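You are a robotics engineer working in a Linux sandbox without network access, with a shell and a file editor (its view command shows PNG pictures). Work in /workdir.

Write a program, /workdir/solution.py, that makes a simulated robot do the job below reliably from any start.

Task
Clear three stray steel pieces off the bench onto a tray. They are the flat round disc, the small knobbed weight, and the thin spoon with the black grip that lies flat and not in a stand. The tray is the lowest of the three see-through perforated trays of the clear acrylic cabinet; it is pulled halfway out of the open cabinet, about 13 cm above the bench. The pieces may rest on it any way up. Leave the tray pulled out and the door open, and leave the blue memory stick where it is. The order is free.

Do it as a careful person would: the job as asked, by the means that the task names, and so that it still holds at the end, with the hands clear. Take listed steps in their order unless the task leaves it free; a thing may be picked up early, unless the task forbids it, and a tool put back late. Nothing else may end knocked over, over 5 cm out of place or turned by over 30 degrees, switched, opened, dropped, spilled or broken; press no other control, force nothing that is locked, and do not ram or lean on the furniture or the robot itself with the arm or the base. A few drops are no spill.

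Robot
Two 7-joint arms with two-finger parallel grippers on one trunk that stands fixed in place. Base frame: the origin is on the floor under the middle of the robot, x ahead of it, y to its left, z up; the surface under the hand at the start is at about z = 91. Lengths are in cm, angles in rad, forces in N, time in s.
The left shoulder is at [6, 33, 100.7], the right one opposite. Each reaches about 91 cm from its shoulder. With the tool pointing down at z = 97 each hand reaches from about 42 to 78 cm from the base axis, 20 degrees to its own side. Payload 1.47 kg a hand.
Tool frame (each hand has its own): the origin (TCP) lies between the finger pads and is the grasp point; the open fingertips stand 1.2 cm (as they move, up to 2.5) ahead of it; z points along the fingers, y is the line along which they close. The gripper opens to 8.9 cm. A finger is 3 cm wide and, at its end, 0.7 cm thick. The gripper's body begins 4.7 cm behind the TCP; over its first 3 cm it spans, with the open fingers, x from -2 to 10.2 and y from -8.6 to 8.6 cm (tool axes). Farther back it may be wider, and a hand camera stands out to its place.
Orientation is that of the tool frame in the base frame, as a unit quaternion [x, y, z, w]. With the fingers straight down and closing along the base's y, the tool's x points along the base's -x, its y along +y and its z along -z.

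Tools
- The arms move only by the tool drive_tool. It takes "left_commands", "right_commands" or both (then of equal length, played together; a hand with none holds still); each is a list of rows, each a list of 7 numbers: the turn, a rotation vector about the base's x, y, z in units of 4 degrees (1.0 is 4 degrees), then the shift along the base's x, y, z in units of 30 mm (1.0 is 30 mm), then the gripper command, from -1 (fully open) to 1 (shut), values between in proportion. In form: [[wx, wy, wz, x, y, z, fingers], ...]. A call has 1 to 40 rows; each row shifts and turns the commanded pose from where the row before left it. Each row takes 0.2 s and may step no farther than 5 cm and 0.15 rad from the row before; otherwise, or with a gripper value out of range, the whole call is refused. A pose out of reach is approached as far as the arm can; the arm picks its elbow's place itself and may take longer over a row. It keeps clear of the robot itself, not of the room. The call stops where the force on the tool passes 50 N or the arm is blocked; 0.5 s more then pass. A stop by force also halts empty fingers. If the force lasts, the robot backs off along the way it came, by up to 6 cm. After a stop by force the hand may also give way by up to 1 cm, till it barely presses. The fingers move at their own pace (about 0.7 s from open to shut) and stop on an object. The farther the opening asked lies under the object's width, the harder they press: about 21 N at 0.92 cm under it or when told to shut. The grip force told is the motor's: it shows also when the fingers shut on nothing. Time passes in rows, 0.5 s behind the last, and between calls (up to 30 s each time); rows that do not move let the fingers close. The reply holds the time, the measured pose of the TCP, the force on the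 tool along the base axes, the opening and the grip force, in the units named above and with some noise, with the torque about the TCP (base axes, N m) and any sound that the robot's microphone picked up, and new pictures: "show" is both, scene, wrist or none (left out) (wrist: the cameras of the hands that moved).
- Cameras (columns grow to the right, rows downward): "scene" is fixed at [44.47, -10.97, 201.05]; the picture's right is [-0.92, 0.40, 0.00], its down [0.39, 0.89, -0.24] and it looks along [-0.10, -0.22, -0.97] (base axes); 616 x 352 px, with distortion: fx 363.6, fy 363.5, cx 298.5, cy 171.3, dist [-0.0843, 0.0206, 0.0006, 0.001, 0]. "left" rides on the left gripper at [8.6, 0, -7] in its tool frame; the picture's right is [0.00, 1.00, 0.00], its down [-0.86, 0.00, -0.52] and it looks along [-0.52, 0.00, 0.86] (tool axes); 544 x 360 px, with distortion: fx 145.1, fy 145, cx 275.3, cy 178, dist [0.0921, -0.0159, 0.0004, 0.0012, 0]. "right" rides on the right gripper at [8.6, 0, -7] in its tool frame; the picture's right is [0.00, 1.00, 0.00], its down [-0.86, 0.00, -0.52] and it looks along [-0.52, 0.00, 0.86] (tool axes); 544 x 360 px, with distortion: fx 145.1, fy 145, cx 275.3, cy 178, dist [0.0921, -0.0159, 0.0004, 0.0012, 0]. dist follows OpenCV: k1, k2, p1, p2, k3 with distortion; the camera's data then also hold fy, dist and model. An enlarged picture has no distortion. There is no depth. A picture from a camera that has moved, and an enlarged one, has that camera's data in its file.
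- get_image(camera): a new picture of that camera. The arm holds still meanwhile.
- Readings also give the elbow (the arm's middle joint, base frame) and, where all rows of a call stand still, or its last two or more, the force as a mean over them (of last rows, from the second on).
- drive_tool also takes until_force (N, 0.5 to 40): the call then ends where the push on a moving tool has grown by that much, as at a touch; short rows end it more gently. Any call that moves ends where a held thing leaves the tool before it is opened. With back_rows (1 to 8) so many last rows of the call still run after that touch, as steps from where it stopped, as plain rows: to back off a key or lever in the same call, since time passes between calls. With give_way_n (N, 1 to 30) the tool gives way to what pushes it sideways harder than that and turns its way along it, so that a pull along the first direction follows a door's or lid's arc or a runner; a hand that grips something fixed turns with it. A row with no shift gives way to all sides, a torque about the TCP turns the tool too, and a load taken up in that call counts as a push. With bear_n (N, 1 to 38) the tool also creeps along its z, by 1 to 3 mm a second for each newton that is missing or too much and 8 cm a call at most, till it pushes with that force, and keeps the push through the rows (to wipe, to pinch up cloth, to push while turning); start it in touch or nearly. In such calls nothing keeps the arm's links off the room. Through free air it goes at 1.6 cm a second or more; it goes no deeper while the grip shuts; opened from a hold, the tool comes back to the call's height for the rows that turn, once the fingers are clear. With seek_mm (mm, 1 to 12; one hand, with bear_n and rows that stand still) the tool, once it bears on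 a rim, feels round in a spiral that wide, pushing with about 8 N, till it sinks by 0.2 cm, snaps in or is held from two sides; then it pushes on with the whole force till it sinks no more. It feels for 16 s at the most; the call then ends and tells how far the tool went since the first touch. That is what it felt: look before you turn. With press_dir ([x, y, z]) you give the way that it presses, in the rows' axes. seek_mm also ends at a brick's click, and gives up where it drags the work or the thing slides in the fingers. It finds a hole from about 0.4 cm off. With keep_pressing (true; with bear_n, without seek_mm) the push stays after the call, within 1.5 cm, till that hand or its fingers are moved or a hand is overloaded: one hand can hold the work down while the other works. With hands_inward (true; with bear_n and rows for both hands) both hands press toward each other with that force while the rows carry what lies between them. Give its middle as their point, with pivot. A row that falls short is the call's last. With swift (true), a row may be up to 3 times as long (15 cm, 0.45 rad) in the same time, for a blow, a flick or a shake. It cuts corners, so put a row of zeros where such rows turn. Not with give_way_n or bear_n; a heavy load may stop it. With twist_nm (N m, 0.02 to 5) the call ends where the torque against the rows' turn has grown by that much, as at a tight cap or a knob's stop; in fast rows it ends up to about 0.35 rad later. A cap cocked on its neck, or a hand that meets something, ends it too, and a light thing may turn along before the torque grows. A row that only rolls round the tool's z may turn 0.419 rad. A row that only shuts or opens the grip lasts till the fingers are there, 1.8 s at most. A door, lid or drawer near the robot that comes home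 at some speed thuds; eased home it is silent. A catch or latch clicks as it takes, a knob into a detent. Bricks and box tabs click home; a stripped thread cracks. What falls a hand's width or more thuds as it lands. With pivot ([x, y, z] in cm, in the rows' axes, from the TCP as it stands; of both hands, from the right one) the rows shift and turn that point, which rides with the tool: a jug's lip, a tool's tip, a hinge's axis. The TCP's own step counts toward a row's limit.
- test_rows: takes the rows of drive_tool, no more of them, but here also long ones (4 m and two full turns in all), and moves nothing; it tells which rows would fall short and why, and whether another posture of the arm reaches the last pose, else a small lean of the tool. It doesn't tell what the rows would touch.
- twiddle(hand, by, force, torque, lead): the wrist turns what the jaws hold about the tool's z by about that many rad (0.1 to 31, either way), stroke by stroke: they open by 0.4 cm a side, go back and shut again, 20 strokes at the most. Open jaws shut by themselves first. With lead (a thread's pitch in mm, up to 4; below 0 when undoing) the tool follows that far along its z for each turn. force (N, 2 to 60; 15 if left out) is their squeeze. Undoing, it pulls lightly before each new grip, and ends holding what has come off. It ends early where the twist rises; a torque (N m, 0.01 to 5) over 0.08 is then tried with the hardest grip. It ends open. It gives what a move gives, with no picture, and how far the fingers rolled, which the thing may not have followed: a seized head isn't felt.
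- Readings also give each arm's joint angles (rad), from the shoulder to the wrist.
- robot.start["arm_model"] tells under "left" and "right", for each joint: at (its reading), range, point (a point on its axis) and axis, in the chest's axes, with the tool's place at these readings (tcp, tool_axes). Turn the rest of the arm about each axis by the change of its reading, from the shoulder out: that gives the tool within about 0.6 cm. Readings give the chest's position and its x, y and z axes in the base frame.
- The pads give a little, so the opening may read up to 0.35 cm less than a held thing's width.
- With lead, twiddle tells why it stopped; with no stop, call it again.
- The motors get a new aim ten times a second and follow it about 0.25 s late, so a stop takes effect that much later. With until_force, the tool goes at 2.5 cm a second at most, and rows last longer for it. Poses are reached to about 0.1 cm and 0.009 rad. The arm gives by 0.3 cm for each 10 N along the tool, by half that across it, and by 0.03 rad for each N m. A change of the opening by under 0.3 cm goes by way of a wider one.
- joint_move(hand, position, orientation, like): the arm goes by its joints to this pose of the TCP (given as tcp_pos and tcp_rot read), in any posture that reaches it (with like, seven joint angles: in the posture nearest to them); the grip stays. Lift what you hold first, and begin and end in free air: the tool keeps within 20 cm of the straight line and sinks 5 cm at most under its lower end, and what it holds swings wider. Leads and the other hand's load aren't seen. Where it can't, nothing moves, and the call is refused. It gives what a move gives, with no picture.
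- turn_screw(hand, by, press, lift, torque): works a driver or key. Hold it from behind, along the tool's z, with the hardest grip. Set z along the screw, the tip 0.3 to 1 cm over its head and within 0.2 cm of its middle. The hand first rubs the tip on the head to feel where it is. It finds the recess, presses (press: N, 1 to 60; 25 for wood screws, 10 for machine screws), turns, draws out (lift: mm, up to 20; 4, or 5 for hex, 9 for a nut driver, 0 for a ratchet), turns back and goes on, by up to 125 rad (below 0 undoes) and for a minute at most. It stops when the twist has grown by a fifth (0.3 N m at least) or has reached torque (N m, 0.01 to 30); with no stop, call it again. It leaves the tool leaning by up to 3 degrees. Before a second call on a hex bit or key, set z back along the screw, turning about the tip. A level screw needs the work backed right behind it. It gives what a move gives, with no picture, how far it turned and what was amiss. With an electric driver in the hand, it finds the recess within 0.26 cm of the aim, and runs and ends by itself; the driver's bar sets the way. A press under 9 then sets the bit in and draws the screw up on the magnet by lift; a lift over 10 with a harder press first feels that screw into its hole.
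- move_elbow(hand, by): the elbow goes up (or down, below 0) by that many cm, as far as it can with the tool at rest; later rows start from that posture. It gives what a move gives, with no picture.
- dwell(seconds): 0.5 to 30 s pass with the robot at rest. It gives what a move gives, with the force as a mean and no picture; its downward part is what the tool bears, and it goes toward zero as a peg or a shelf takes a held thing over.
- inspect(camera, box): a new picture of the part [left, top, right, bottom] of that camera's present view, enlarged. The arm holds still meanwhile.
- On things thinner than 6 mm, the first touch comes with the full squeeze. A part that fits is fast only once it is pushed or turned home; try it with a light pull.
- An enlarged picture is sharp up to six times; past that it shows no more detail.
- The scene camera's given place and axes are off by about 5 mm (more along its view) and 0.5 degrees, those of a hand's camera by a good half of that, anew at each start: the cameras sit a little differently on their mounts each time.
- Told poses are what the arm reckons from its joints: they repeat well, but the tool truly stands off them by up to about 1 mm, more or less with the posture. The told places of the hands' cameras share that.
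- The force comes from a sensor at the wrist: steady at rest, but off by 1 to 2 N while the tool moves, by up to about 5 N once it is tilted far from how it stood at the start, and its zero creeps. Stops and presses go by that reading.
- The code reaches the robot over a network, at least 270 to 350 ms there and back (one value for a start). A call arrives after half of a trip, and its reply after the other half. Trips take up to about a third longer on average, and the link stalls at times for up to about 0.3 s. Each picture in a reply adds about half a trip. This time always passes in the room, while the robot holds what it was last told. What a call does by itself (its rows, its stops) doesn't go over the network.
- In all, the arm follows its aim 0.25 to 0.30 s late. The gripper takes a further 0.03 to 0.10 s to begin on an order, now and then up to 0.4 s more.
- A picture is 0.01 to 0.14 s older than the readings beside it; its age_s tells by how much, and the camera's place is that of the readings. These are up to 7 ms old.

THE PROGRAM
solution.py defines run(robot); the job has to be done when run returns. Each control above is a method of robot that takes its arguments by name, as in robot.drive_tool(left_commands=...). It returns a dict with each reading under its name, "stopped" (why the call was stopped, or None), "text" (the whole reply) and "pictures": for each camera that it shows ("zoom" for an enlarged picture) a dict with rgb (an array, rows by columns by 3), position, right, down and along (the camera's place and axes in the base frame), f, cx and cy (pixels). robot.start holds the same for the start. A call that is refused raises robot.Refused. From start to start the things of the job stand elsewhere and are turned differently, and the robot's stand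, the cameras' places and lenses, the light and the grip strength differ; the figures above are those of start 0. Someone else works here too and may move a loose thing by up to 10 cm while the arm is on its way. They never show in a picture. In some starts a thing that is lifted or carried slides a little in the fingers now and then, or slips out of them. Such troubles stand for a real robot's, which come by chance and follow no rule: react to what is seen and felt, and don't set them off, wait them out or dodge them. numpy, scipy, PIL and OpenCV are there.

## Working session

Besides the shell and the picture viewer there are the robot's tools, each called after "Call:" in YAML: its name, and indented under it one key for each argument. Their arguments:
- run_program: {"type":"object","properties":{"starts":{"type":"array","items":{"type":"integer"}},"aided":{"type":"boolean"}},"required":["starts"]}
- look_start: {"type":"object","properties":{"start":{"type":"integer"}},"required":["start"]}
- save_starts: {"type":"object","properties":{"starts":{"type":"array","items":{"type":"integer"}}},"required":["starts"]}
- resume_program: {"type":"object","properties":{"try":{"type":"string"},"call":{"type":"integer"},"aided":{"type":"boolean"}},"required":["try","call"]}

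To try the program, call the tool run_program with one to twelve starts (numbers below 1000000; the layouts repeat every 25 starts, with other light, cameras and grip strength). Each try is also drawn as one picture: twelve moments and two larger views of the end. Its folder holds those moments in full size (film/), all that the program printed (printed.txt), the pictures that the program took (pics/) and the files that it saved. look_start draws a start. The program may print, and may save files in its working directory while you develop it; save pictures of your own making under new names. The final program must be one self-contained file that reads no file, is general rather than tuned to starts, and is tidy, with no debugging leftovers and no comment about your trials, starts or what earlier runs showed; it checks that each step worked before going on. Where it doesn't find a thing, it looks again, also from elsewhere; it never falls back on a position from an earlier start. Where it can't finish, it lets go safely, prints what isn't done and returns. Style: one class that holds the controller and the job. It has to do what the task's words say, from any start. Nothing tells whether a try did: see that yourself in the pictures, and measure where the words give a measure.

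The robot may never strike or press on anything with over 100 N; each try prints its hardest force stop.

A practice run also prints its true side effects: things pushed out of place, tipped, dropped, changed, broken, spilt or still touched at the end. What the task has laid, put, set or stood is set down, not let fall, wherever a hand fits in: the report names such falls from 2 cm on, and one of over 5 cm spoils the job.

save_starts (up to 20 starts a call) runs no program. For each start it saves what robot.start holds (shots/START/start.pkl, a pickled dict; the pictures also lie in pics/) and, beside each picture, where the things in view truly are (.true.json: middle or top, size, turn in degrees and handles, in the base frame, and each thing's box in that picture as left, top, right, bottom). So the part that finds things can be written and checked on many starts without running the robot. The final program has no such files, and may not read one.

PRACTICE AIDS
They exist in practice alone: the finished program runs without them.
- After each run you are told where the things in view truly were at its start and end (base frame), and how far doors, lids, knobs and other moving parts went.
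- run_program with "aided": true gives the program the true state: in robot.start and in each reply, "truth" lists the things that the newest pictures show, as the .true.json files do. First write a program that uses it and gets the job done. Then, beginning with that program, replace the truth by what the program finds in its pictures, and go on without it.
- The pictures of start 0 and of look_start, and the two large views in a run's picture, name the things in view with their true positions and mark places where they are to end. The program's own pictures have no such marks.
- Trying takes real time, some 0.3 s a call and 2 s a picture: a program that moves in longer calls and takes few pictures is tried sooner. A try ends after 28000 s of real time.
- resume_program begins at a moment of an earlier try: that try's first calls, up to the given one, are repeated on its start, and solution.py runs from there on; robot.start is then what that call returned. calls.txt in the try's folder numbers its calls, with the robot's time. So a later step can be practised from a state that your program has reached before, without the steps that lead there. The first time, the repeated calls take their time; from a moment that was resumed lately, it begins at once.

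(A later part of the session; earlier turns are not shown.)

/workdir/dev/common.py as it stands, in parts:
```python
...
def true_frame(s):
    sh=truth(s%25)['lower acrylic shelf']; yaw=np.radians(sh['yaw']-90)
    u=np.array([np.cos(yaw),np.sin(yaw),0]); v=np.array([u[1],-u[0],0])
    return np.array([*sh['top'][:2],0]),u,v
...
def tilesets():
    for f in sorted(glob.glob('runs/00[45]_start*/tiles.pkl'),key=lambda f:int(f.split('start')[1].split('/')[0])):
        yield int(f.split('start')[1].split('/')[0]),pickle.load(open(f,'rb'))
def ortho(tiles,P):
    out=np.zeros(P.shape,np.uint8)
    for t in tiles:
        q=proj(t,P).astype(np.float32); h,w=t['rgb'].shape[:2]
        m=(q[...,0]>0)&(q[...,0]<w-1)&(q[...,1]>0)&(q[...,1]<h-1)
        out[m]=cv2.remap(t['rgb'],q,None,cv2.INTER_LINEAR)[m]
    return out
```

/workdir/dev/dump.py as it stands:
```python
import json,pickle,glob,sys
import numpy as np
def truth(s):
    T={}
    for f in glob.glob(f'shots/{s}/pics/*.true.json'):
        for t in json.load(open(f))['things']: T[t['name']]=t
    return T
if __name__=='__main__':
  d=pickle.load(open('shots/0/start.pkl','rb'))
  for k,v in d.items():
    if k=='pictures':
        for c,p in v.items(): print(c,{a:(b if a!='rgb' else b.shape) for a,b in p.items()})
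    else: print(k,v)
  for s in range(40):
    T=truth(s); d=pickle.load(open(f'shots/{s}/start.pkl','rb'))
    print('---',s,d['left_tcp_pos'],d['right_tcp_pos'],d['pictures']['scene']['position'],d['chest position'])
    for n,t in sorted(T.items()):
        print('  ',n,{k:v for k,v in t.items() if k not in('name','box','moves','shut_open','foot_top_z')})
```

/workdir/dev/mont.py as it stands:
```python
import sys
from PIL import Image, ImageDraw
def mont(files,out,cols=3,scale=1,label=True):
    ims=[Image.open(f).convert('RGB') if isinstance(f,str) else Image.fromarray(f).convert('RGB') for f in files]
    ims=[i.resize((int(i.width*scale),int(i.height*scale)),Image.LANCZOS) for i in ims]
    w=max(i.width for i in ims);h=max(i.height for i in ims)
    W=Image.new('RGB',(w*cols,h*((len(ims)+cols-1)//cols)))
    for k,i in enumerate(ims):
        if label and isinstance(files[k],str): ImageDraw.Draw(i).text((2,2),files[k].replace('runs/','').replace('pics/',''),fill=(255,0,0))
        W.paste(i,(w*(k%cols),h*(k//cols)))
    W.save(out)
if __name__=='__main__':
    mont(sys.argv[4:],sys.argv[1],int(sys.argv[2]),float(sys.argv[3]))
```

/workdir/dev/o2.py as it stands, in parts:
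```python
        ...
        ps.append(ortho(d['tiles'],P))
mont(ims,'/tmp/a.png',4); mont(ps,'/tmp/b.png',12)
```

View /tmp/a.png

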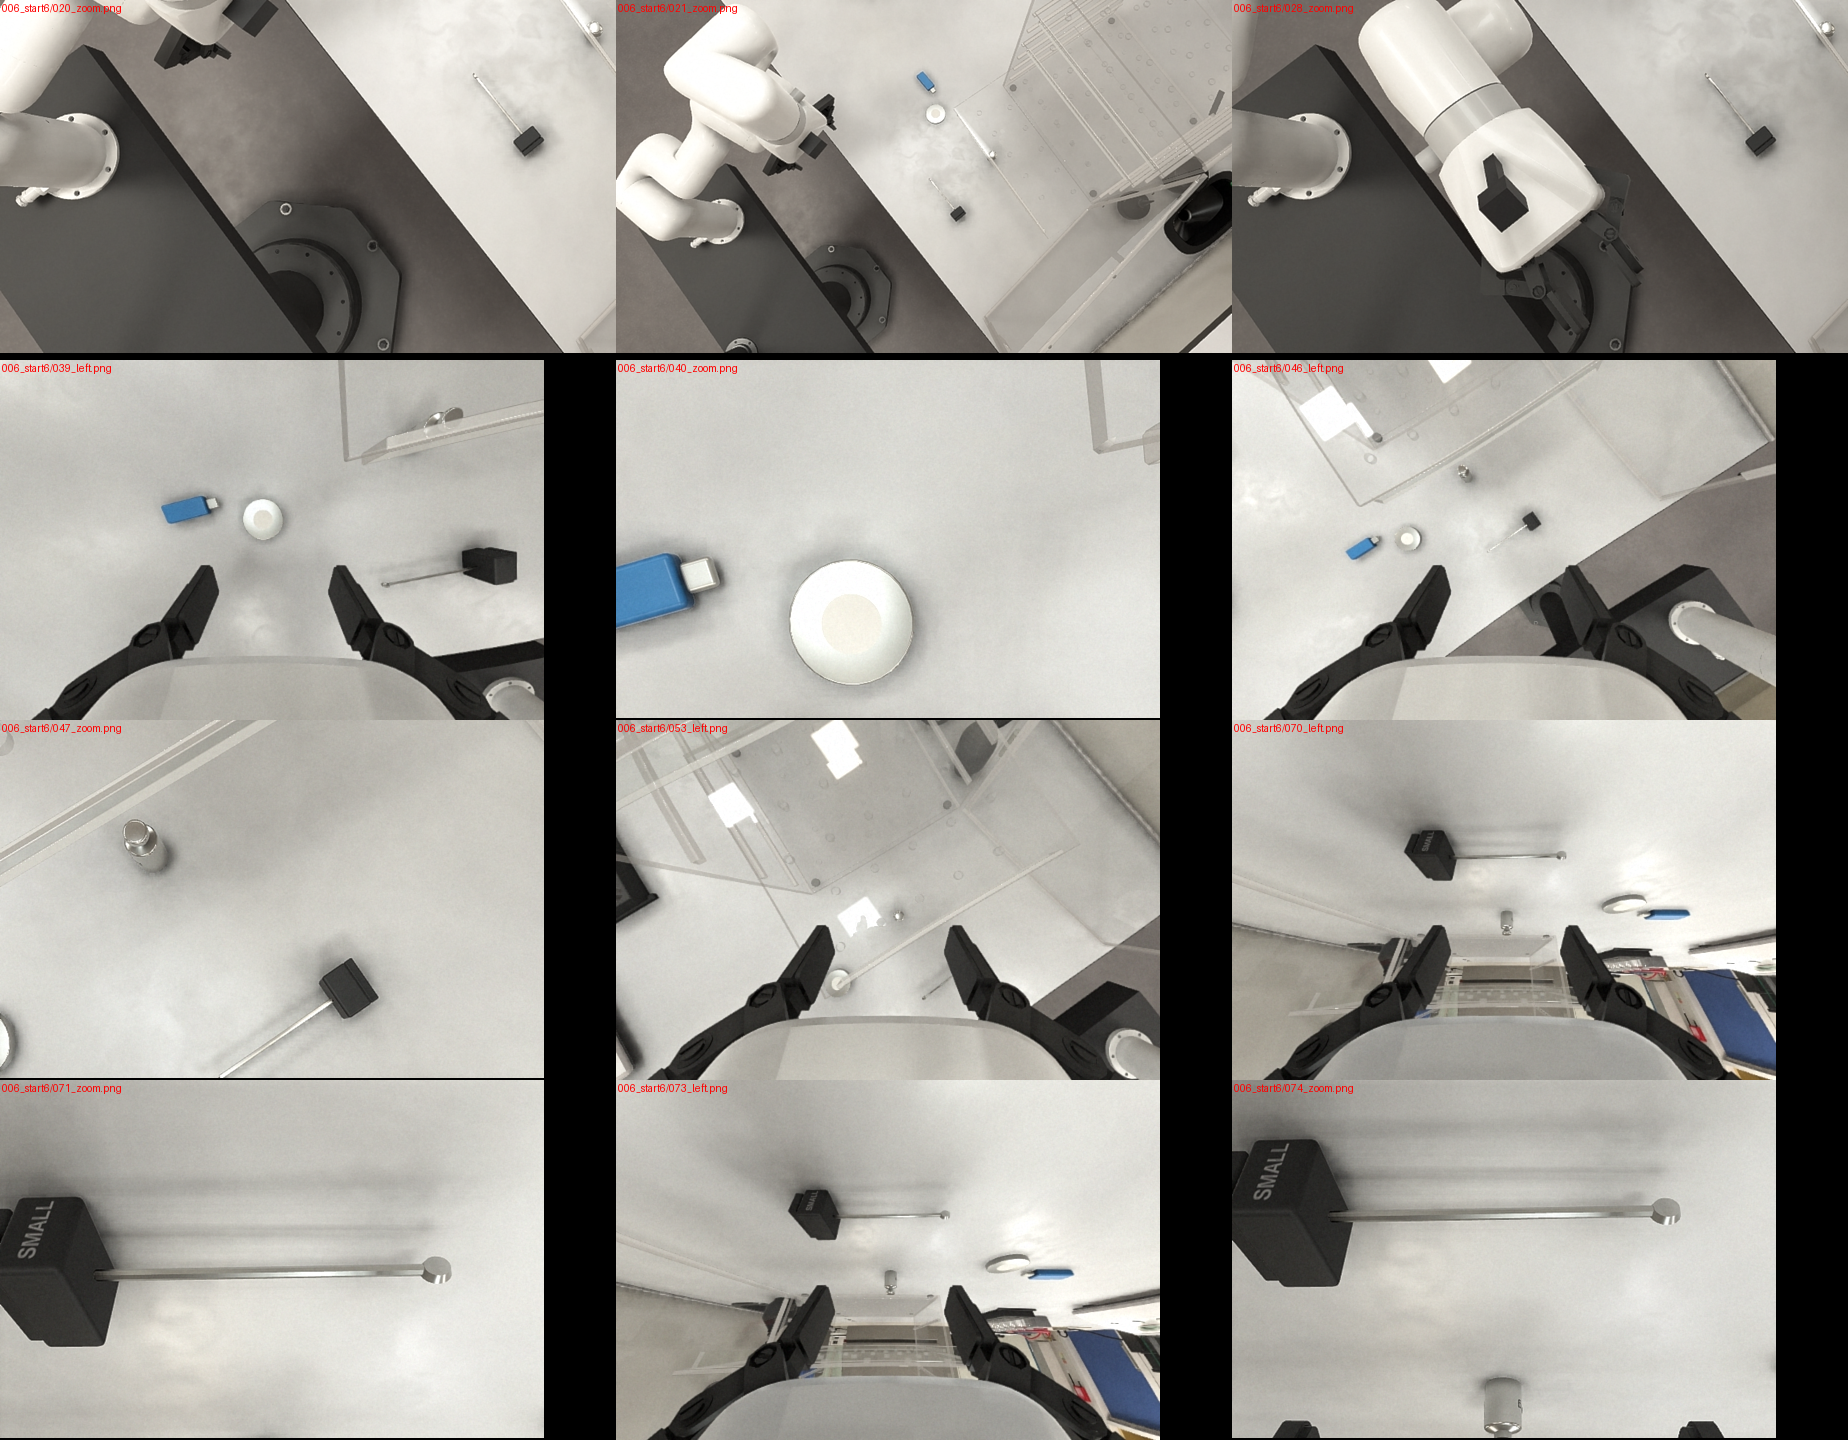

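```bash
cd /workdir; cat > dev/ik1.py <<'E'
from common import *
from scipy.spatial.transform import Rotation as Ro
d=pickle.load(open('runs/006_start6/log.pkl','rb'))
m=d['start']['arm_model']['left']; chest=np.array(d['start']['chest position'])
def fk(q):
    R=np.eye(3);t=np.zeros(3);P=[];A=[]
    for i in range(7):
        p=np.array(m['point'][i]);a=np.array(m['axis'][i]);a/=np.linalg.norm(a)
        P.append(R@p+t+chest);A.append(R@a)
        r=Ro.from_rotvec(a*(q[i]-m['at'][i])).as_matrix()
        t=t+R@(p-r@p);R=R@r
    return R@m['tcp']+t+chest,R@np.array(m['tool_axes']).T,np.array(P),np.array(A)
np.set_printoptions(precision=2,suppress=True,linewidth=150)
print(*fk(np.zeros(7)),sep='\n')
L=[l for l in d['log'] if 't' in l]
for a,b in list(zip(L,L[1:]))[18::2]:
    q=np.array(a['left_joint angles']);qb=np.array(b['left_joint angles'])
    p0,R0,_,_=fk(q);p1,R1,_,_=fk(qb); w=Ro.from_matrix(R1@R0.T).as_rotvec()
    for s in np.linspace(0,1,10)[1:]:
        for it in range(3):
            p,R,P,A=fk(q);J=np.vstack([np.cross(A,p-P).T,A.T*30])
            e=np.r_[p0+(p1-p0)*s-p,30*Ro.from_matrix(Ro.from_rotvec(w*s).as_matrix()@R0@R.T).as_rotvec()]
            q=q+np.linalg.pinv(J)@e
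    print(b['t'],p1-b['left_tcp_pos'],q-qb,np.abs(qb-a['left_joint angles']).max().round(2))
m=d['start']['arm_model']['right'];print(*fk(np.zeros(7))[1::2],sep='\n')
E
python3 dev/ik1.py
cat > solution.py <<'E'
import pickle, numpy as np
from scipy.spatial.transform import Rotation as Ro
def ori(head,tilt):
    return Ro.from_euler('z',head,degrees=True)*Ro.from_euler('y',tilt,degrees=True)*Ro.from_euler('x',180,degrees=True)
def run(robot):
    st=dict(robot.start); log=[]
    def jm(h,p,R,like=None):
        try: r=robot.joint_move(hand=h,position=list(p),orientation=list(R.as_quat()),**({'like':like} if like else {}))
        except robot.Refused as e: print('refused',e); return
        st.update(r); print(r['t'],r['stopped'],r[h+'_tcp_pos'],r[h+'_joint angles'],like)
    def go(h,p,R,g=-1,parts=1,**k):
        p0=np.array(st[h+'_tcp_pos']);R0=Ro.from_quat(st[h+'_tcp_rot'])
        w=(R*R0.inv()).as_rotvec()/parts; d=(np.array(p)-p0)/parts
        n=int(max(np.linalg.norm(w)/.14,np.linalg.norm(d)/(0.15 if k else 3)))+1
        for i in range(parts):
            r=robot.drive_tool(**{h+'_commands':[[*(np.degrees(w)/4/n),*(d/3/n),g]]*n},**k)
            st.update(r)
            print(h,r['t'],n,r['stopped'],r[h+'_tcp_pos'],r[h+'_ft_force'],r[h+'_gripper_width'])
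    def zoom(P,half):
        p=robot.start['pictures']['scene']; d=np.array(P)-p['position']; z=d@p['along']
        x=p['cx']+p['f']*(d@p['right'])/z; y=p['cy']+p['f']*(d@p['down'])/z
        r=robot.inspect(camera='scene',box=[int(max(0,x-half*1.75)),int(max(0,y-half)),int(min(616,x+half*1.75)),int(min(352,y+half))])
        log.append(dict(pic=r['pictures']['zoom'],st={k:v for k,v in st.items() if 'tcp' in k or 'joint a' in k}))
    go('right',[25,-28,130],ori(180,0),parts=1)
    jm('left',[45,18,120],ori(0,0),[.37,-.2,0,1.4,0,1.8,.37])
    R=Ro.from_matrix(np.array([[1,0,0],[0,0,1],[0,-1,0]]).T)
    go('left',[48,-16,130],R)
    zoom([50,-7,130],90); zoom([45,5,130],170)
    R=Ro.from_matrix(np.array([[0,0,1],[-1,0,0],[0,-1,0]]).T)
    go('left',[55,-16,125],R,g=-0.1)
    zoom([55,-7,125],90)
    go('left',[55,10,110],ori(0,0),g=-0.125)
    go('left',[55,15,95],ori(0,0),g=-0.125)
    go('left',[55,15,92],ori(0,0),g=-0.125,until_force=2)
    go('left',[55,15,95],ori(0,0),g=-0.125)
    go('left',[55,15,95],ori(0,-30),g=-0.125)
    go('left',[55,15,92],ori(0,-30),g=-0.125,until_force=2)
    print(st['text'][:100],[l for l in st['text'].split('\n') if not l.startswith(('left_','right_','chest','t:'))])
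    go('left',[55,15,110],ori(0,-30),g=-0.125)
    jm('left',[55,15,110],ori(130,30),[.3,0,0,1.6,0,1.1,2.6])
    go('left',[55,15,96],ori(130,45),g=-0.125)
    go('left',[55,15,92],ori(130,45),g=-0.125,until_force=2)
    print(st['left_moment'])
    go('left',[55,15,100],ori(130,35),g=-1)
    go('left',[66,4,96],ori(130,35),g=-1)
    robot.get_image(camera='left');robot.inspect(camera='left',box=[215,130,335,210])
    pickle.dump(dict(start=robot.start,log=log),open('log.pkl','wb'))
E
```

```text
[ -4.11  33.   188.94]
[[-1.  0. -0.]
 [-0. -1.  0.]
 [-0.  0.  1.]]
[[  5.99  33.   100.7 ]
 [  5.99  33.   100.7 ]
 [  5.99  33.   130.  ]
 [ 11.24  33.   130.  ]
 [  3.48  33.01 164.26]
 [  3.48  33.01 164.26]
 [ -4.11  33.   173.96]]
[[ 0.  0. -1.]
 [-0.  1.  0.]
 [ 0. -0. -1.]
 [-0.  1. -0.]
 [ 0. -0. -1.]
 [-0.  1. -0.]
 [ 0. -0. -1.]]
28.3 [-0.04  0.    0.02] [ 0.   -0.    0.   -0.   -0.01  0.    0.  ] 1.01
32.0 [-0.04 -0.03  0.02] [ 0. -0. -0. -0. -0.  0.  0.] 0.46
35.3 [-0.03 -0.03  0.01] [-0.01  0.01  0.    0.    0.01 -0.   -0.01] 0.39
38.2 [0.02 0.   0.06] [ 0.01 -0.02  0.01 -0.   -0.02  0.01  0.01] 0.23
41.1 [0.03 0.06 0.04] [-0. -0.  0. -0. -0.  0.  0.] 0.18
44.4 [0.03 0.05 0.  ] [ 0. -0.  0. -0. -0.  0.  0.] 0.11
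46.8 [-0.    0.04 -0.02] [ 0.   -0.01  0.   -0.   -0.01  0.    0.  ] 0.06
50.2 [-0.04 -0.   -0.06] [-0. -0.  0. -0. -0.  0.  0.] 0.15
52.6 [ 0.    0.03 -0.02] [ 0.  0. -0.  0.  0. -0. -0.] 0.22
56.5 [-0.04 -0.04 -0.01] [ 0.   -0.01  0.   -0.   -0.01  0.01  0.01] 0.31
60.0 [ 0.01  0.05 -0.06] [-0.   -0.01  0.01 -0.   -0.01  0.    0.  ] 0.33
63.2 [0.07 0.03 0.01] [ 0.01  0.01 -0.01  0.    0.01 -0.   -0.  ] 0.35
66.6 [ 0.04  0.07 -0.03] [-0. -0.  0. -0. -0.  0.  0.] 0.44
69.2 [-0.05 -0.02 -0.03] [ 0.  0. -0.  0.  0. -0. -0.] 0.01
73.8 [-0.02 -0.04 -0.01] [ 0.13 -0.9   0.72  0.07 -1.   -0.77  0.31] 1.15
[[-1. -0. -0.]
 [ 0. -1.  0.]
 [-0.  0.  1.]]
[[ 0.  0.  1.]
 [ 0.  1.  0.]
 [ 0. -0.  1.]
 [-0.  1.  0.]
 [ 0. -0.  1.]
 [ 0.  1. -0.]
 [-0.  0.  1.]]
```

Call:
run_program:
  starts: [6]
  aided: true

```text
start 6: the program ran to its end; ended at 44 s after 21 calls; force stops 0; side effects: none; picture: runs/007_start6/film.png
truly, at the start (base frame, cm): powder spoon middle [58.0, -3.0, 92.4], turned 91.0 degrees; lower acrylic shelf top [87.2, -8.4, 104.2], turned -94.0 degrees; steel sample disc middle [69.6, 15.1, 91.4], turned -20.0 degrees; steel check weight middle [73.4, -2.3, 93.0], turned 173.0 degrees; acrylic cabinet door middle [65.5, -28.9, 116.3], turned to 100.0 degrees (shut 0.0, open 100.0)
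truly, at the end (base frame, cm): powder spoon middle [58.0, -3.0, 92.4], turned 91.0 degrees; lower acrylic shelf top [87.2, -8.4, 104.2], turned -94.0 degrees; steel sample disc middle [69.6, 15.1, 91.4], turned -20.0 degrees; steel check weight middle [73.4, -2.3, 93.0], turned 173.0 degrees; blue memory stick middle [73.0, 22.8, 91.5], turned -90.0 degrees; lower acrylic tray middle [86.4, -8.4, 103.9], slid to 17.0 (shut 0.0, open 17.0); acrylic cabinet door middle [65.5, -28.9, 116.3], turned to 100.0 degrees (shut 0.0, open 100.0); middle acrylic tray middle [103.4, -9.6, 116.1], slid to 0.0 (shut 0.0, open 17.0); black dust blower middle [91.5, -32.8, 98.0], turned -90.0 degrees
truly, parts that move: acrylic cabinet door turns from 0 (shut) to 100 (open) degrees: 100 at the start, 100 to 100 on the way, 100 at the end; lower acrylic tray slides from 0 (shut) to 170 (open) mm: 170 at the start, 170 to 170 on the way, 170 at the end; middle acrylic tray slides from 0 (shut) to 170 (open) mm: 0 at the start, 0 to 0 on the way, 0 at the end
right 1.7 5 None [25.01, -27.98, 129.93] [0.1, 0.1, 0.0] 8.88
5.8 None [45.0, 17.99, 119.99] [0.421, -0.108, -0.047, 1.484, -0.007, 1.765, 0.372] [0.37, -0.2, 0, 1.4, 0, 1.8, 0.37]
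left 9.0 12 None [48.17, -15.82, 129.98] [1.1, 1.1, 0.6] 8.88
left 13.1 12 None [54.84, -16.08, 124.97] [0.1, 0.1, -0.2] 4.87
left 17.5 15 None [54.98, 10.11, 110.04] [0.3, 0.1, -0.2] 4.99
left 19.6 6 None [55.01, 14.92, 95.05] [0.2, 0.0, 0.5] 4.99
left 23.1 21 stopped in row 13 (left hand): the force on the tool changed by as much as was asked; the commanded pose now lies on the row's line, as far along as the tool got [55.01, 14.92, 93.31] [0.0, 0.2, 0.5] 4.99
left 24.1 1 None [54.99, 15.03, 94.99] [0.1, 0.3, 0.0] 4.99
left 25.7 4 None [54.93, 14.95, 95.01] [0.1, 0.0, -0.2] 4.99
left 28.7 21 stopped in row 11 (left hand): the force on the tool changed by as much as was asked; the commanded pose now lies on the row's line, as far along as the tool got [54.97, 14.92, 93.75] [0.1, 0.0, 0.6] 4.99
t: 28.7
left_tcp_pos: [54.97, 14.92, 93.75]
left_tcp_rot: [0.966, 0.001, 0.257, 0.0]
left_ft_force:  ["left joints allow a turn about the tool's z of: [3.84, -2.269]", "stopped in row 11 (left hand): the force on the tool changed by as much as was asked; the commanded pose now lies on the row's line, as far along as the tool got"]
left 30.7 6 None [55.02, 15.01, 109.96] [0.7, 0.2, -0.4] 4.99
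33.7 None [55.03, 15.02, 110.01] [0.239, -0.18, 0.007, 2.021, 0.384, 0.899, 2.339] [0.3, 0, 0, 1.6, 0, 1.1, 2.6]
left 35.5 5 None [54.93, 15.05, 95.99] [0.1, 0.0, 0.4] 4.99
left 39.8 27 stopped in row 17 (left hand): the force on the tool changed by as much as was asked; the commanded pose now lies on the row's line, as far along as the tool got [54.94, 15.01, 93.7] [0.2, -0.1, 0.5] 4.99
[0.0, 0.03, 0.0]
left 41.3 3 None [54.97, 15.04, 99.99] [0.6, -0.1, -0.1] 8.88
left 43.3 6 None [66.09, 3.92, 96.05] [0.5, 0.1, 0.3] 8.88
```

```bash
cd /workdir; cat > dev/o3.py <<'E'
from common import *
from scipy.spatial.transform import Rotation as Ro
d=pickle.load(open('runs/007_start6/log.pkl','rb'))
ims=[]
for l,ax in zip(d['log'],(0,0,1)):
    R=Ro.from_quat(l['st']['left_tcp_rot']).as_matrix();p=np.array(l['st']['left_tcp_pos'])
    Z,X=np.meshgrid(np.arange(-32,5,.05),np.arange(-15,13,.05),indexing='ij')
    o=ortho([l['pic']],p+Z[...,None]*R[:,2]+X[...,None]*R[:,ax])
    o=(255*(o/255.)**.7).astype(np.uint8)
    for a in range(-30,5,2): cv2.putText(o,str(a),(0,(a+32)*20),0,.4,(255,0,0)); o[(a+32)*20,::4]=(255,0,0)
    for a in range(-14,13,2): cv2.putText(o,str(a),((a+15)*20,12),0,.4,(255,0,0)); o[::4,(a+15)*20]=(255,0,0)
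    ims.append(o)
mont(ims,'/tmp/a.png',3)
mont(sorted(glob.glob('runs/007_start6/pics/*.png'))[-2:],'/tmp/b.png',2)
E
python3 dev/o3.py
```

```text
(no output)
```

View /tmp/a.png

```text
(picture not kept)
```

View /tmp/b.png

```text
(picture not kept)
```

```bash
cd /workdir
cat > dev/p1_head.py <<'E'
"""Clear a steel disc, a knobbed weight and a spoon off the bench onto the pulled-out tray.

Lengths are in cm and angles in rad.  The tray frame has its origin under the middle of
the tray's front edge, x into the cabinet and y to the left.  A tool orientation is a
heading (where the hand camera stands out to) and a tilt (above 0 the camera goes under).
"""
from itertools import product
from types import SimpleNamespace as Record

import cv2
import numpy as np
from scipy import ndimage
from scipy.spatial.transform import Rotation

HANDS = ("left", "right")
PIECES = ("spoon", "disc", "weight")
UP = np.array([0.0, 0.0, 1.0])

# The furniture.
BENCH_Z = 91.0
TRAY_Z = BENCH_Z + 13.2
TRAY_HALF_WIDTH = 17.7
TRAY_THICKNESS = 0.6
LIP_DEPTH = 1.9
HOLE_RADIUS = 0.55
HOLES = np.array([(x, y + 5.77 * k, TRAY_Z - TRAY_THICKNESS / 2)
                  for x, y in ((4.1, -9.6), (10.5, -12.5)) for k in range(5)])
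CABINET_FRONT = 16.0
CABINET_TOP = BENCH_Z + 51.0
DOOR_HINGE = np.array([15.7, -18.8, 0.0])
DOOR_WIDTH = 38.5

# The pieces.  A round one is a profile of (height, radius).
DISC_PROFILE = np.array([(0.0, 2.5), (0.8, 2.5)])
WEIGHT_PROFILE = np.array([(0.0, 1.1), (2.7, 1.1), (2.9, 0.5), (3.3, 0.45), (3.6, 0.72), (4.0, 0.62)])
GRIP_SIZE = np.array([2.6, 3.2, 2.8])
SPOON_REACH = 11.1

# The hands.
FULL_OPENING = 8.88
PAD_HALF_WIDTH = 1.5

TOP_VIEW_SCALE = 10.0  # pixels per cm on the bench


def unit(vectors):
    return vectors / np.maximum(np.linalg.norm(vectors, axis=-1, keepdims=True), 1e-9)


def wrap(angle):
    return (angle + np.pi) % (2 * np.pi) - np.pi


def bearing(angle):
    """The level unit vector(s) in that direction."""
    return np.stack([np.cos(angle), np.sin(angle), np.zeros_like(angle, dtype=float)], -1)


def about_z(angle):
    """The matrix (or matrices) of a turn about the vertical."""
    ahead = bearing(angle)
    return np.stack([ahead, bearing(angle + np.pi / 2), np.broadcast_to(UP, ahead.shape)], -1)


def tip_length(opening):
    """How far the fingertips stand ahead of the TCP: they swing on 5.5 cm links."""
    return np.sqrt(5.5 ** 2 - (opening / 2 - 0.9) ** 2) - 2.97


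def project(view, points):
    """Pixels (column, row) of points in a picture."""
    rays = np.asarray(points) - view["position"]
    depth = np.maximum(rays @ view["along"], 1e-3)
    x, y = rays @ view["right"] / depth, rays @ view["down"] / depth
    if "dist" in view:
        k1, k2, p1, p2, k3 = view["dist"]
        r2 = np.minimum(x * x + y * y, 5.0)
        gain = 1 + r2 * (k1 + r2 * (k2 + r2 * k3))
        x, y = (x * gain + 2 * p1 * x * y + p2 * (r2 + 2 * x * x),
                y * gain + 2 * p2 * x * y + p1 * (r2 + 2 * y * y))
    return np.stack([view["cx"] + view["f"] * x, view["cy"] + view.get("fy", view["f"]) * y], -1)


def sample(image, pixels):
    """Values of a one-channel image between its pixels; 0 outside it."""
    return ndimage.map_coordinates(image, [pixels[..., 1], pixels[..., 0]], order=1)


def blur(image, sigma):
    return cv2.GaussianBlur(image, (0, 0), sigma)


def grey(view):
    if "grey" not in view:
        view["grey"] = view["rgb"].astype(np.float32).mean(axis=2)
    return view["grey"]


def slopes(view):
    """The gradient of the log brightness, as complex numbers."""
    if "slopes" not in view:
        image = blur(np.log(grey(view) + 15), 0.7)
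        view["slopes"] = (cv2.Scharr(image, -1, 1, 0) + 1j * cv2.Scharr(image, -1, 0, 1)) / 32
    return view["slopes"]


def edge_field(view, sigma):
    """Edges as doubled-angle complex numbers, near 1 in size for all that stand out of the grain."""
    if ("edges", sigma) not in view:
        gradient = slopes(view)
        clear = view.get("clear", np.ones(gradient.shape, bool))
        grain = max(3 * float(np.percentile(np.abs(gradient[clear][::7]), 40)), 0.004)
        field = clear * gradient ** 2 / (np.abs(gradient) ** 2 + grain ** 2)
        view["edges", sigma] = blur(field.real, sigma) + 1j * blur(field.imag, sigma)
    return view["edges", sigma]


def peaks(image, spacing, count):
    """Pixels (column, row) of the highest local maxima above zero."""
    rows, columns = np.nonzero((image == cv2.dilate(image, np.ones((spacing, spacing)))) & (image > 0))
    best = np.argsort(-image[rows, columns])[:count]
    return np.column_stack([columns[best], rows[best]]).astype(float)


def on_level(view, pixels, z):
    """Where the rays through pixels of an undistorted picture meet the height z."""
    offsets = (np.asarray(pixels, float) - (view["cx"], view["cy"])) / view["f"]
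    rays = view["along"] + offsets[..., :1] * view["right"] + offsets[..., 1:] * view["down"]
    return view["position"] + rays * (z - view["position"][2]) / np.minimum(rays[..., 2:], -0.05)


def scale_at(view, z):
    """Pixels per cm at the height z in a top view."""
    return view["f"] / (view["position"][2] - z)


def ring_response(view, radius):
    """How well a circle of that many pixels' radius is drawn round each pixel."""
    half = int(radius) + 3
    rows, columns = np.mgrid[-half:half + 1, -half:half + 1]
    ring = np.exp(-(np.hypot(rows, columns) - radius) ** 2)
    kernel = (ring / ring.sum() * np.exp(2j * np.arctan2(rows, columns))).astype(np.complex64)
    field = edge_field(view, 0.8)
    return cv2.filter2D(field.real, -1, kernel.real) + cv2.filter2D(field.imag, -1, kernel.imag)


# An outline is an array (n, 2, 3): points on a thing's edges, and the edges' directions there.

def line_outline(start, end, count):
    start, end = np.asarray(start, float), np.asarray(end, float)
    points = start + (np.arange(count)[:, None] + 0.5) / count * (end - start)
    return np.stack([points, np.broadcast_to(unit(end - start), points.shape)], 1)


def circle_outline(centre, radius, count, axis=UP):
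    first = unit(np.cross(axis, UP if abs(axis[2]) < 0.9 else (1.0, 0.0, 0.0)))
    angles = np.arange(count)[:, None] * 2 * np.pi / count
    spokes = np.cos(angles) * first + np.sin(angles) * np.cross(axis, first)
    return np.stack([centre + radius * spokes, np.cross(axis, spokes)], 1)


def placed(outline, origin, yaw):
    """An outline turned about the vertical and then shifted."""
    return outline @ about_z(yaw).T + np.array([origin, np.zeros(3)])


def tray_outline(origin, yaw):
    z, half = TRAY_Z - TRAY_THICKNESS / 2, TRAY_HALF_WIDTH
    parts = [circle_outline(hole, HOLE_RADIUS, 10) for hole in HOLES]
    parts += [line_outline((0, side, z), (CABINET_FRONT - 3, side, z), 25) for side in (-half, half)]
    parts.append(line_outline((0, -half, z), (0, half, z), 50))
    return placed(np.concatenate(parts), origin, yaw)


def outline_support(view, outline, shifts, sigma):
    """For each shift and each point of an outline: how clearly (-1 to 1) its edge shows."""
    points = outline[:, 0] + np.reshape(shifts, (-1, 1, 3))
    pixels = project(view, points)
    along = unit(project(view, points + 0.01 * outline[:, 1]) - pixels)
    return -(sample(edge_field(view, sigma), pixels) * (along[..., 0] - 1j * along[..., 1]) ** 2).real


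def fit_outline(view, outline_at, origin, yaw, reach, swing=0.0):
    """Shift (level, by up to reach) and turn (by up to swing) an outline onto a picture's edges.

    Returns the mean support, the origin and the yaw.
    """
    points = outline_at(origin, yaw)[:, 0]
    pixel = np.linalg.norm(points.mean(axis=0) - view["position"]) / view["f"]
    lever = np.linalg.norm((points - origin)[:, :2], axis=1).max()
    stride = 2.0 ** np.ceil(np.log2(max(reach / pixel / 14, 1.0)))
    while True:
        step = stride * pixel
        ticks = step * np.arange(-np.ceil(reach / step), np.ceil(reach / step) + 1)
        shifts = np.array([(x, y, 0.0) for x in ticks for y in ticks])
        turns = np.ceil(swing * lever / step)
        yaws = yaw + step / lever * np.arange(-turns, turns + 1)
        scores = np.array([outline_support(view, outline_at(origin, a), shifts, max(0.6 * stride, 0.8)).mean(axis=1)
                           for a in yaws])
        row, column = np.unravel_index(scores.argmax(), scores.shape)
        origin, yaw = origin + shifts[column], yaws[row]
        if stride <= 0.5:
            return float(scores.max()), origin, yaw
        reach, swing, stride = 1.4 * step, min(swing, 0.9 * step / lever), stride / 2


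def top_view(whole, tiles):
    """Join enlarged pictures from one place into a picture that looks straight down."""
    position = whole["position"]
    height, width = tiles[0]["rgb"].shape[:2]
    frame = [(0, 0), (width, 0), (0, height), (width, height)]
    span = 0.9 * (position[2] - BENCH_Z)
    corners = np.clip([on_level(tile, frame, BENCH_Z) for tile in tiles], position - span, position + span)
    corners[..., 2] = BENCH_Z
    view = dict(position=position, right=np.array([1.0, 0, 0]), down=np.array([0, -1.0, 0]), along=-UP,
                f=TOP_VIEW_SCALE * (position[2] - BENCH_Z), cx=0.0, cy=0.0)
    view["cx"], view["cy"] = -np.floor(project(view, corners).min(axis=(0, 1)))
    corners = project(view, corners).astype(int)
    columns, rows = corners.max(axis=(0, 1)) + 1
    total, weights = np.zeros((rows, columns, 3), np.float32), np.zeros((rows, columns), np.float32)
    for tile, (left, top), (right, bottom) in zip(tiles, corners.min(axis=1), corners.max(axis=1) + 1):
        ground = on_level(view, np.stack(np.meshgrid(np.arange(left, right), np.arange(top, bottom)), -1), BENCH_Z)
        pixels = project(tile, ground).astype(np.float32)
        weight = np.clip(np.minimum(pixels - 1, np.float32([width - 2, height - 2]) - pixels), 0, 40).prod(axis=-1)
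        patch = cv2.remap(tile["rgb"].astype(np.float32), pixels, None, cv2.INTER_CUBIC)
        plain = sample(grey(whole), project(whole, ground[::8, ::8]))
        shared = (weight[::8, ::8] > 0) & (plain > 0)
        if shared.any():
            exposure = np.percentile(plain[shared], 75) / np.percentile(patch[::8, ::8][shared].mean(axis=1), 75)
            total[top:bottom, left:right] += patch * exposure * weight[..., None]
            weights[top:bottom, left:right] += weight
    view["rgb"] = np.maximum(total, 0) / np.maximum(weights, 1e-6)[..., None]
    view["clear"] = ndimage.minimum_filter(weights > 0, 9)
    return view
E
cat > dev/v1.py <<'E'
from common import *
from p1_head import *
import time
def find_tray(view):
    z=HOLES[0,2]
    resp=ring_response(view,HOLE_RADIUS*scale_at(view,z))
    seeds=on_level(view,peaks(resp,15,60),z)
    loose=cv2.dilate(resp,np.ones((5,5)))
    yaws=np.radians(np.arange(-100,100,1.))
    pattern=np.einsum('yij,hj->yhi',about_z(yaws),HOLES*(1,1,0))
    origins=seeds[:,None,None]-pattern
    sc=sample(loose,project(view,origins[:,:,:,None]+pattern[:,None])).mean(-1)
    tried=[];res=[]
    for k in np.argsort(-sc,axis=None)[:600]:
        i=np.unravel_index(k,sc.shape);o=origins[i]*(1,1,0)
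        if all(np.linalg.norm(o-t)>1.5 for t in tried) and len(tried)<12:
            tried.append(o);res.append(fit_outline(view,tray_outline,o,yaws[i[1]],.5,.02))
    return sorted(res,key=lambda r:-r[0])
if __name__=='__main__':
  acc={104:[],91.5:[],141:[]}
  for s,d in tilesets():
    t=time.time();view=top_view(d['start']['pictures']['scene'],d['tiles']);t1=time.time()
    r=find_tray(view);c,u,v=true_frame(s)
    print(s,view['rgb'].shape,'%.2f %.2f'%(r[0][0],r[1][0]),(r[0][1]-c-17.3*u).round(2),np.degrees(wrap(r[0][2]-np.arctan2(-u[1],-u[0]))).round(2),'%.1f %.1f'%(t1-t,time.time()-t1))
    for z in acc:
        X,Y=np.meshgrid(np.arange(20,-3,-.05),np.arange(21,-21,-.05),indexing='ij') if z==104 else np.meshgrid(np.arange(20,-26,-.1),np.arange(22,-30,-.1),indexing='ij')
        P=np.stack([X,Y,0*X+z],-1)@about_z(r[0][2]).T+r[0][1]
        acc[z].append(sample(np.abs(edge_field(view,.8)),project(view,P)))
  mont([(np.mean(a,0)*350).clip(0,255).astype(np.uint8) for a in acc.values()],'/tmp/a.png',2)
E
python3 dev/v1.py
```

```text
0 (1620, 1912, 3) 0.45 0.38 [ 0.35 -0.3   0.  ] -0.13 1.1 1.6
1 (1943, 1311, 3) 0.52 0.28 [0.08 0.75 0.  ] -0.12 0.7 2.1
2 (2098, 2206, 3) 0.41 0.31 [0.81 0.94 0.  ] 0.13 1.4 2.0
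3 (1787, 1496, 3) 0.60 0.41 [0.82 0.01 0.  ] 0.26 0.9 1.8
4 (1641, 1558, 3) 0.50 0.43 [-0.13 -1.58  0.  ] -0.12 0.8 2.1
5 (1886, 1641, 3) 0.39 0.29 [-0.89 -0.51  0.  ] -0.24 0.8 1.5
6 (1682, 1718, 3) 0.64 0.49 [-0.29 -0.6   0.  ] -0.36 0.6 1.6
7 (1244, 1740, 3) 0.57 0.52 [ 0.24 -0.52  0.  ] 0.12 0.5 1.5
8 (1401, 1301, 3) 0.63 0.41 [ 0.51 -0.39  0.  ] -0.12 0.5 1.8
9 (1798, 1473, 3) 0.50 0.28 [0.31 0.18 0.  ] 0.12 0.7 2.0
10 (2012, 1234, 3) 0.49 0.36 [ 1.2  -0.95  0.  ] -0.24 0.6 1.6
11 (1473, 1755, 3) 0.57 0.38 [ 1.42 -0.44  0.  ] 0.12 0.7 1.9
13 (1803, 1676, 3) 0.58 0.36 [-1.4   0.05  0.  ] -0.12 1.0 2.1
14 (1408, 1550, 3) 0.67 0.43 [0.85 0.74 0.  ] -0.24 0.7 1.9
15 (1194, 1940, 3) 0.70 0.42 [0.25 0.46 0.  ] 0.62 0.6 2.0
16 (1436, 1742, 3) 0.59 0.44 [-0.27 -0.8   0.  ] -0.12 0.6 1.7
17 (1986, 2120, 3) 0.57 0.47 [1.23 0.98 0.  ] 0.25 1.1 2.1
18 (1572, 1735, 3) 0.48 0.35 [0.32 0.76 0.  ] -0.24 0.8 2.1
19 (1608, 1413, 3) 0.66 0.39 [-0.02 -1.06  0.  ] 0.47 0.6 1.5
20 (1834, 1552, 3) 0.53 0.34 [0.4 0.7 0. ] -0.41 0.7 1.6
21 (1737, 1346, 3) 0.61 0.41 [-0.53 -0.79  0.  ] -0.25 0.6 1.2
22 (1274, 1787, 3) 0.52 0.47 [ 0.14 -0.26  0.  ] -0.36 0.4 1.5
24 (1802, 1585, 3) 0.68 0.45 [0.01 0.13 0.  ] 0.0 0.8 1.6
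31 (1326, 1722, 3) 0.54 0.52 [ 0.74 -0.15  0.  ] 0.12 0.5 1.8
```

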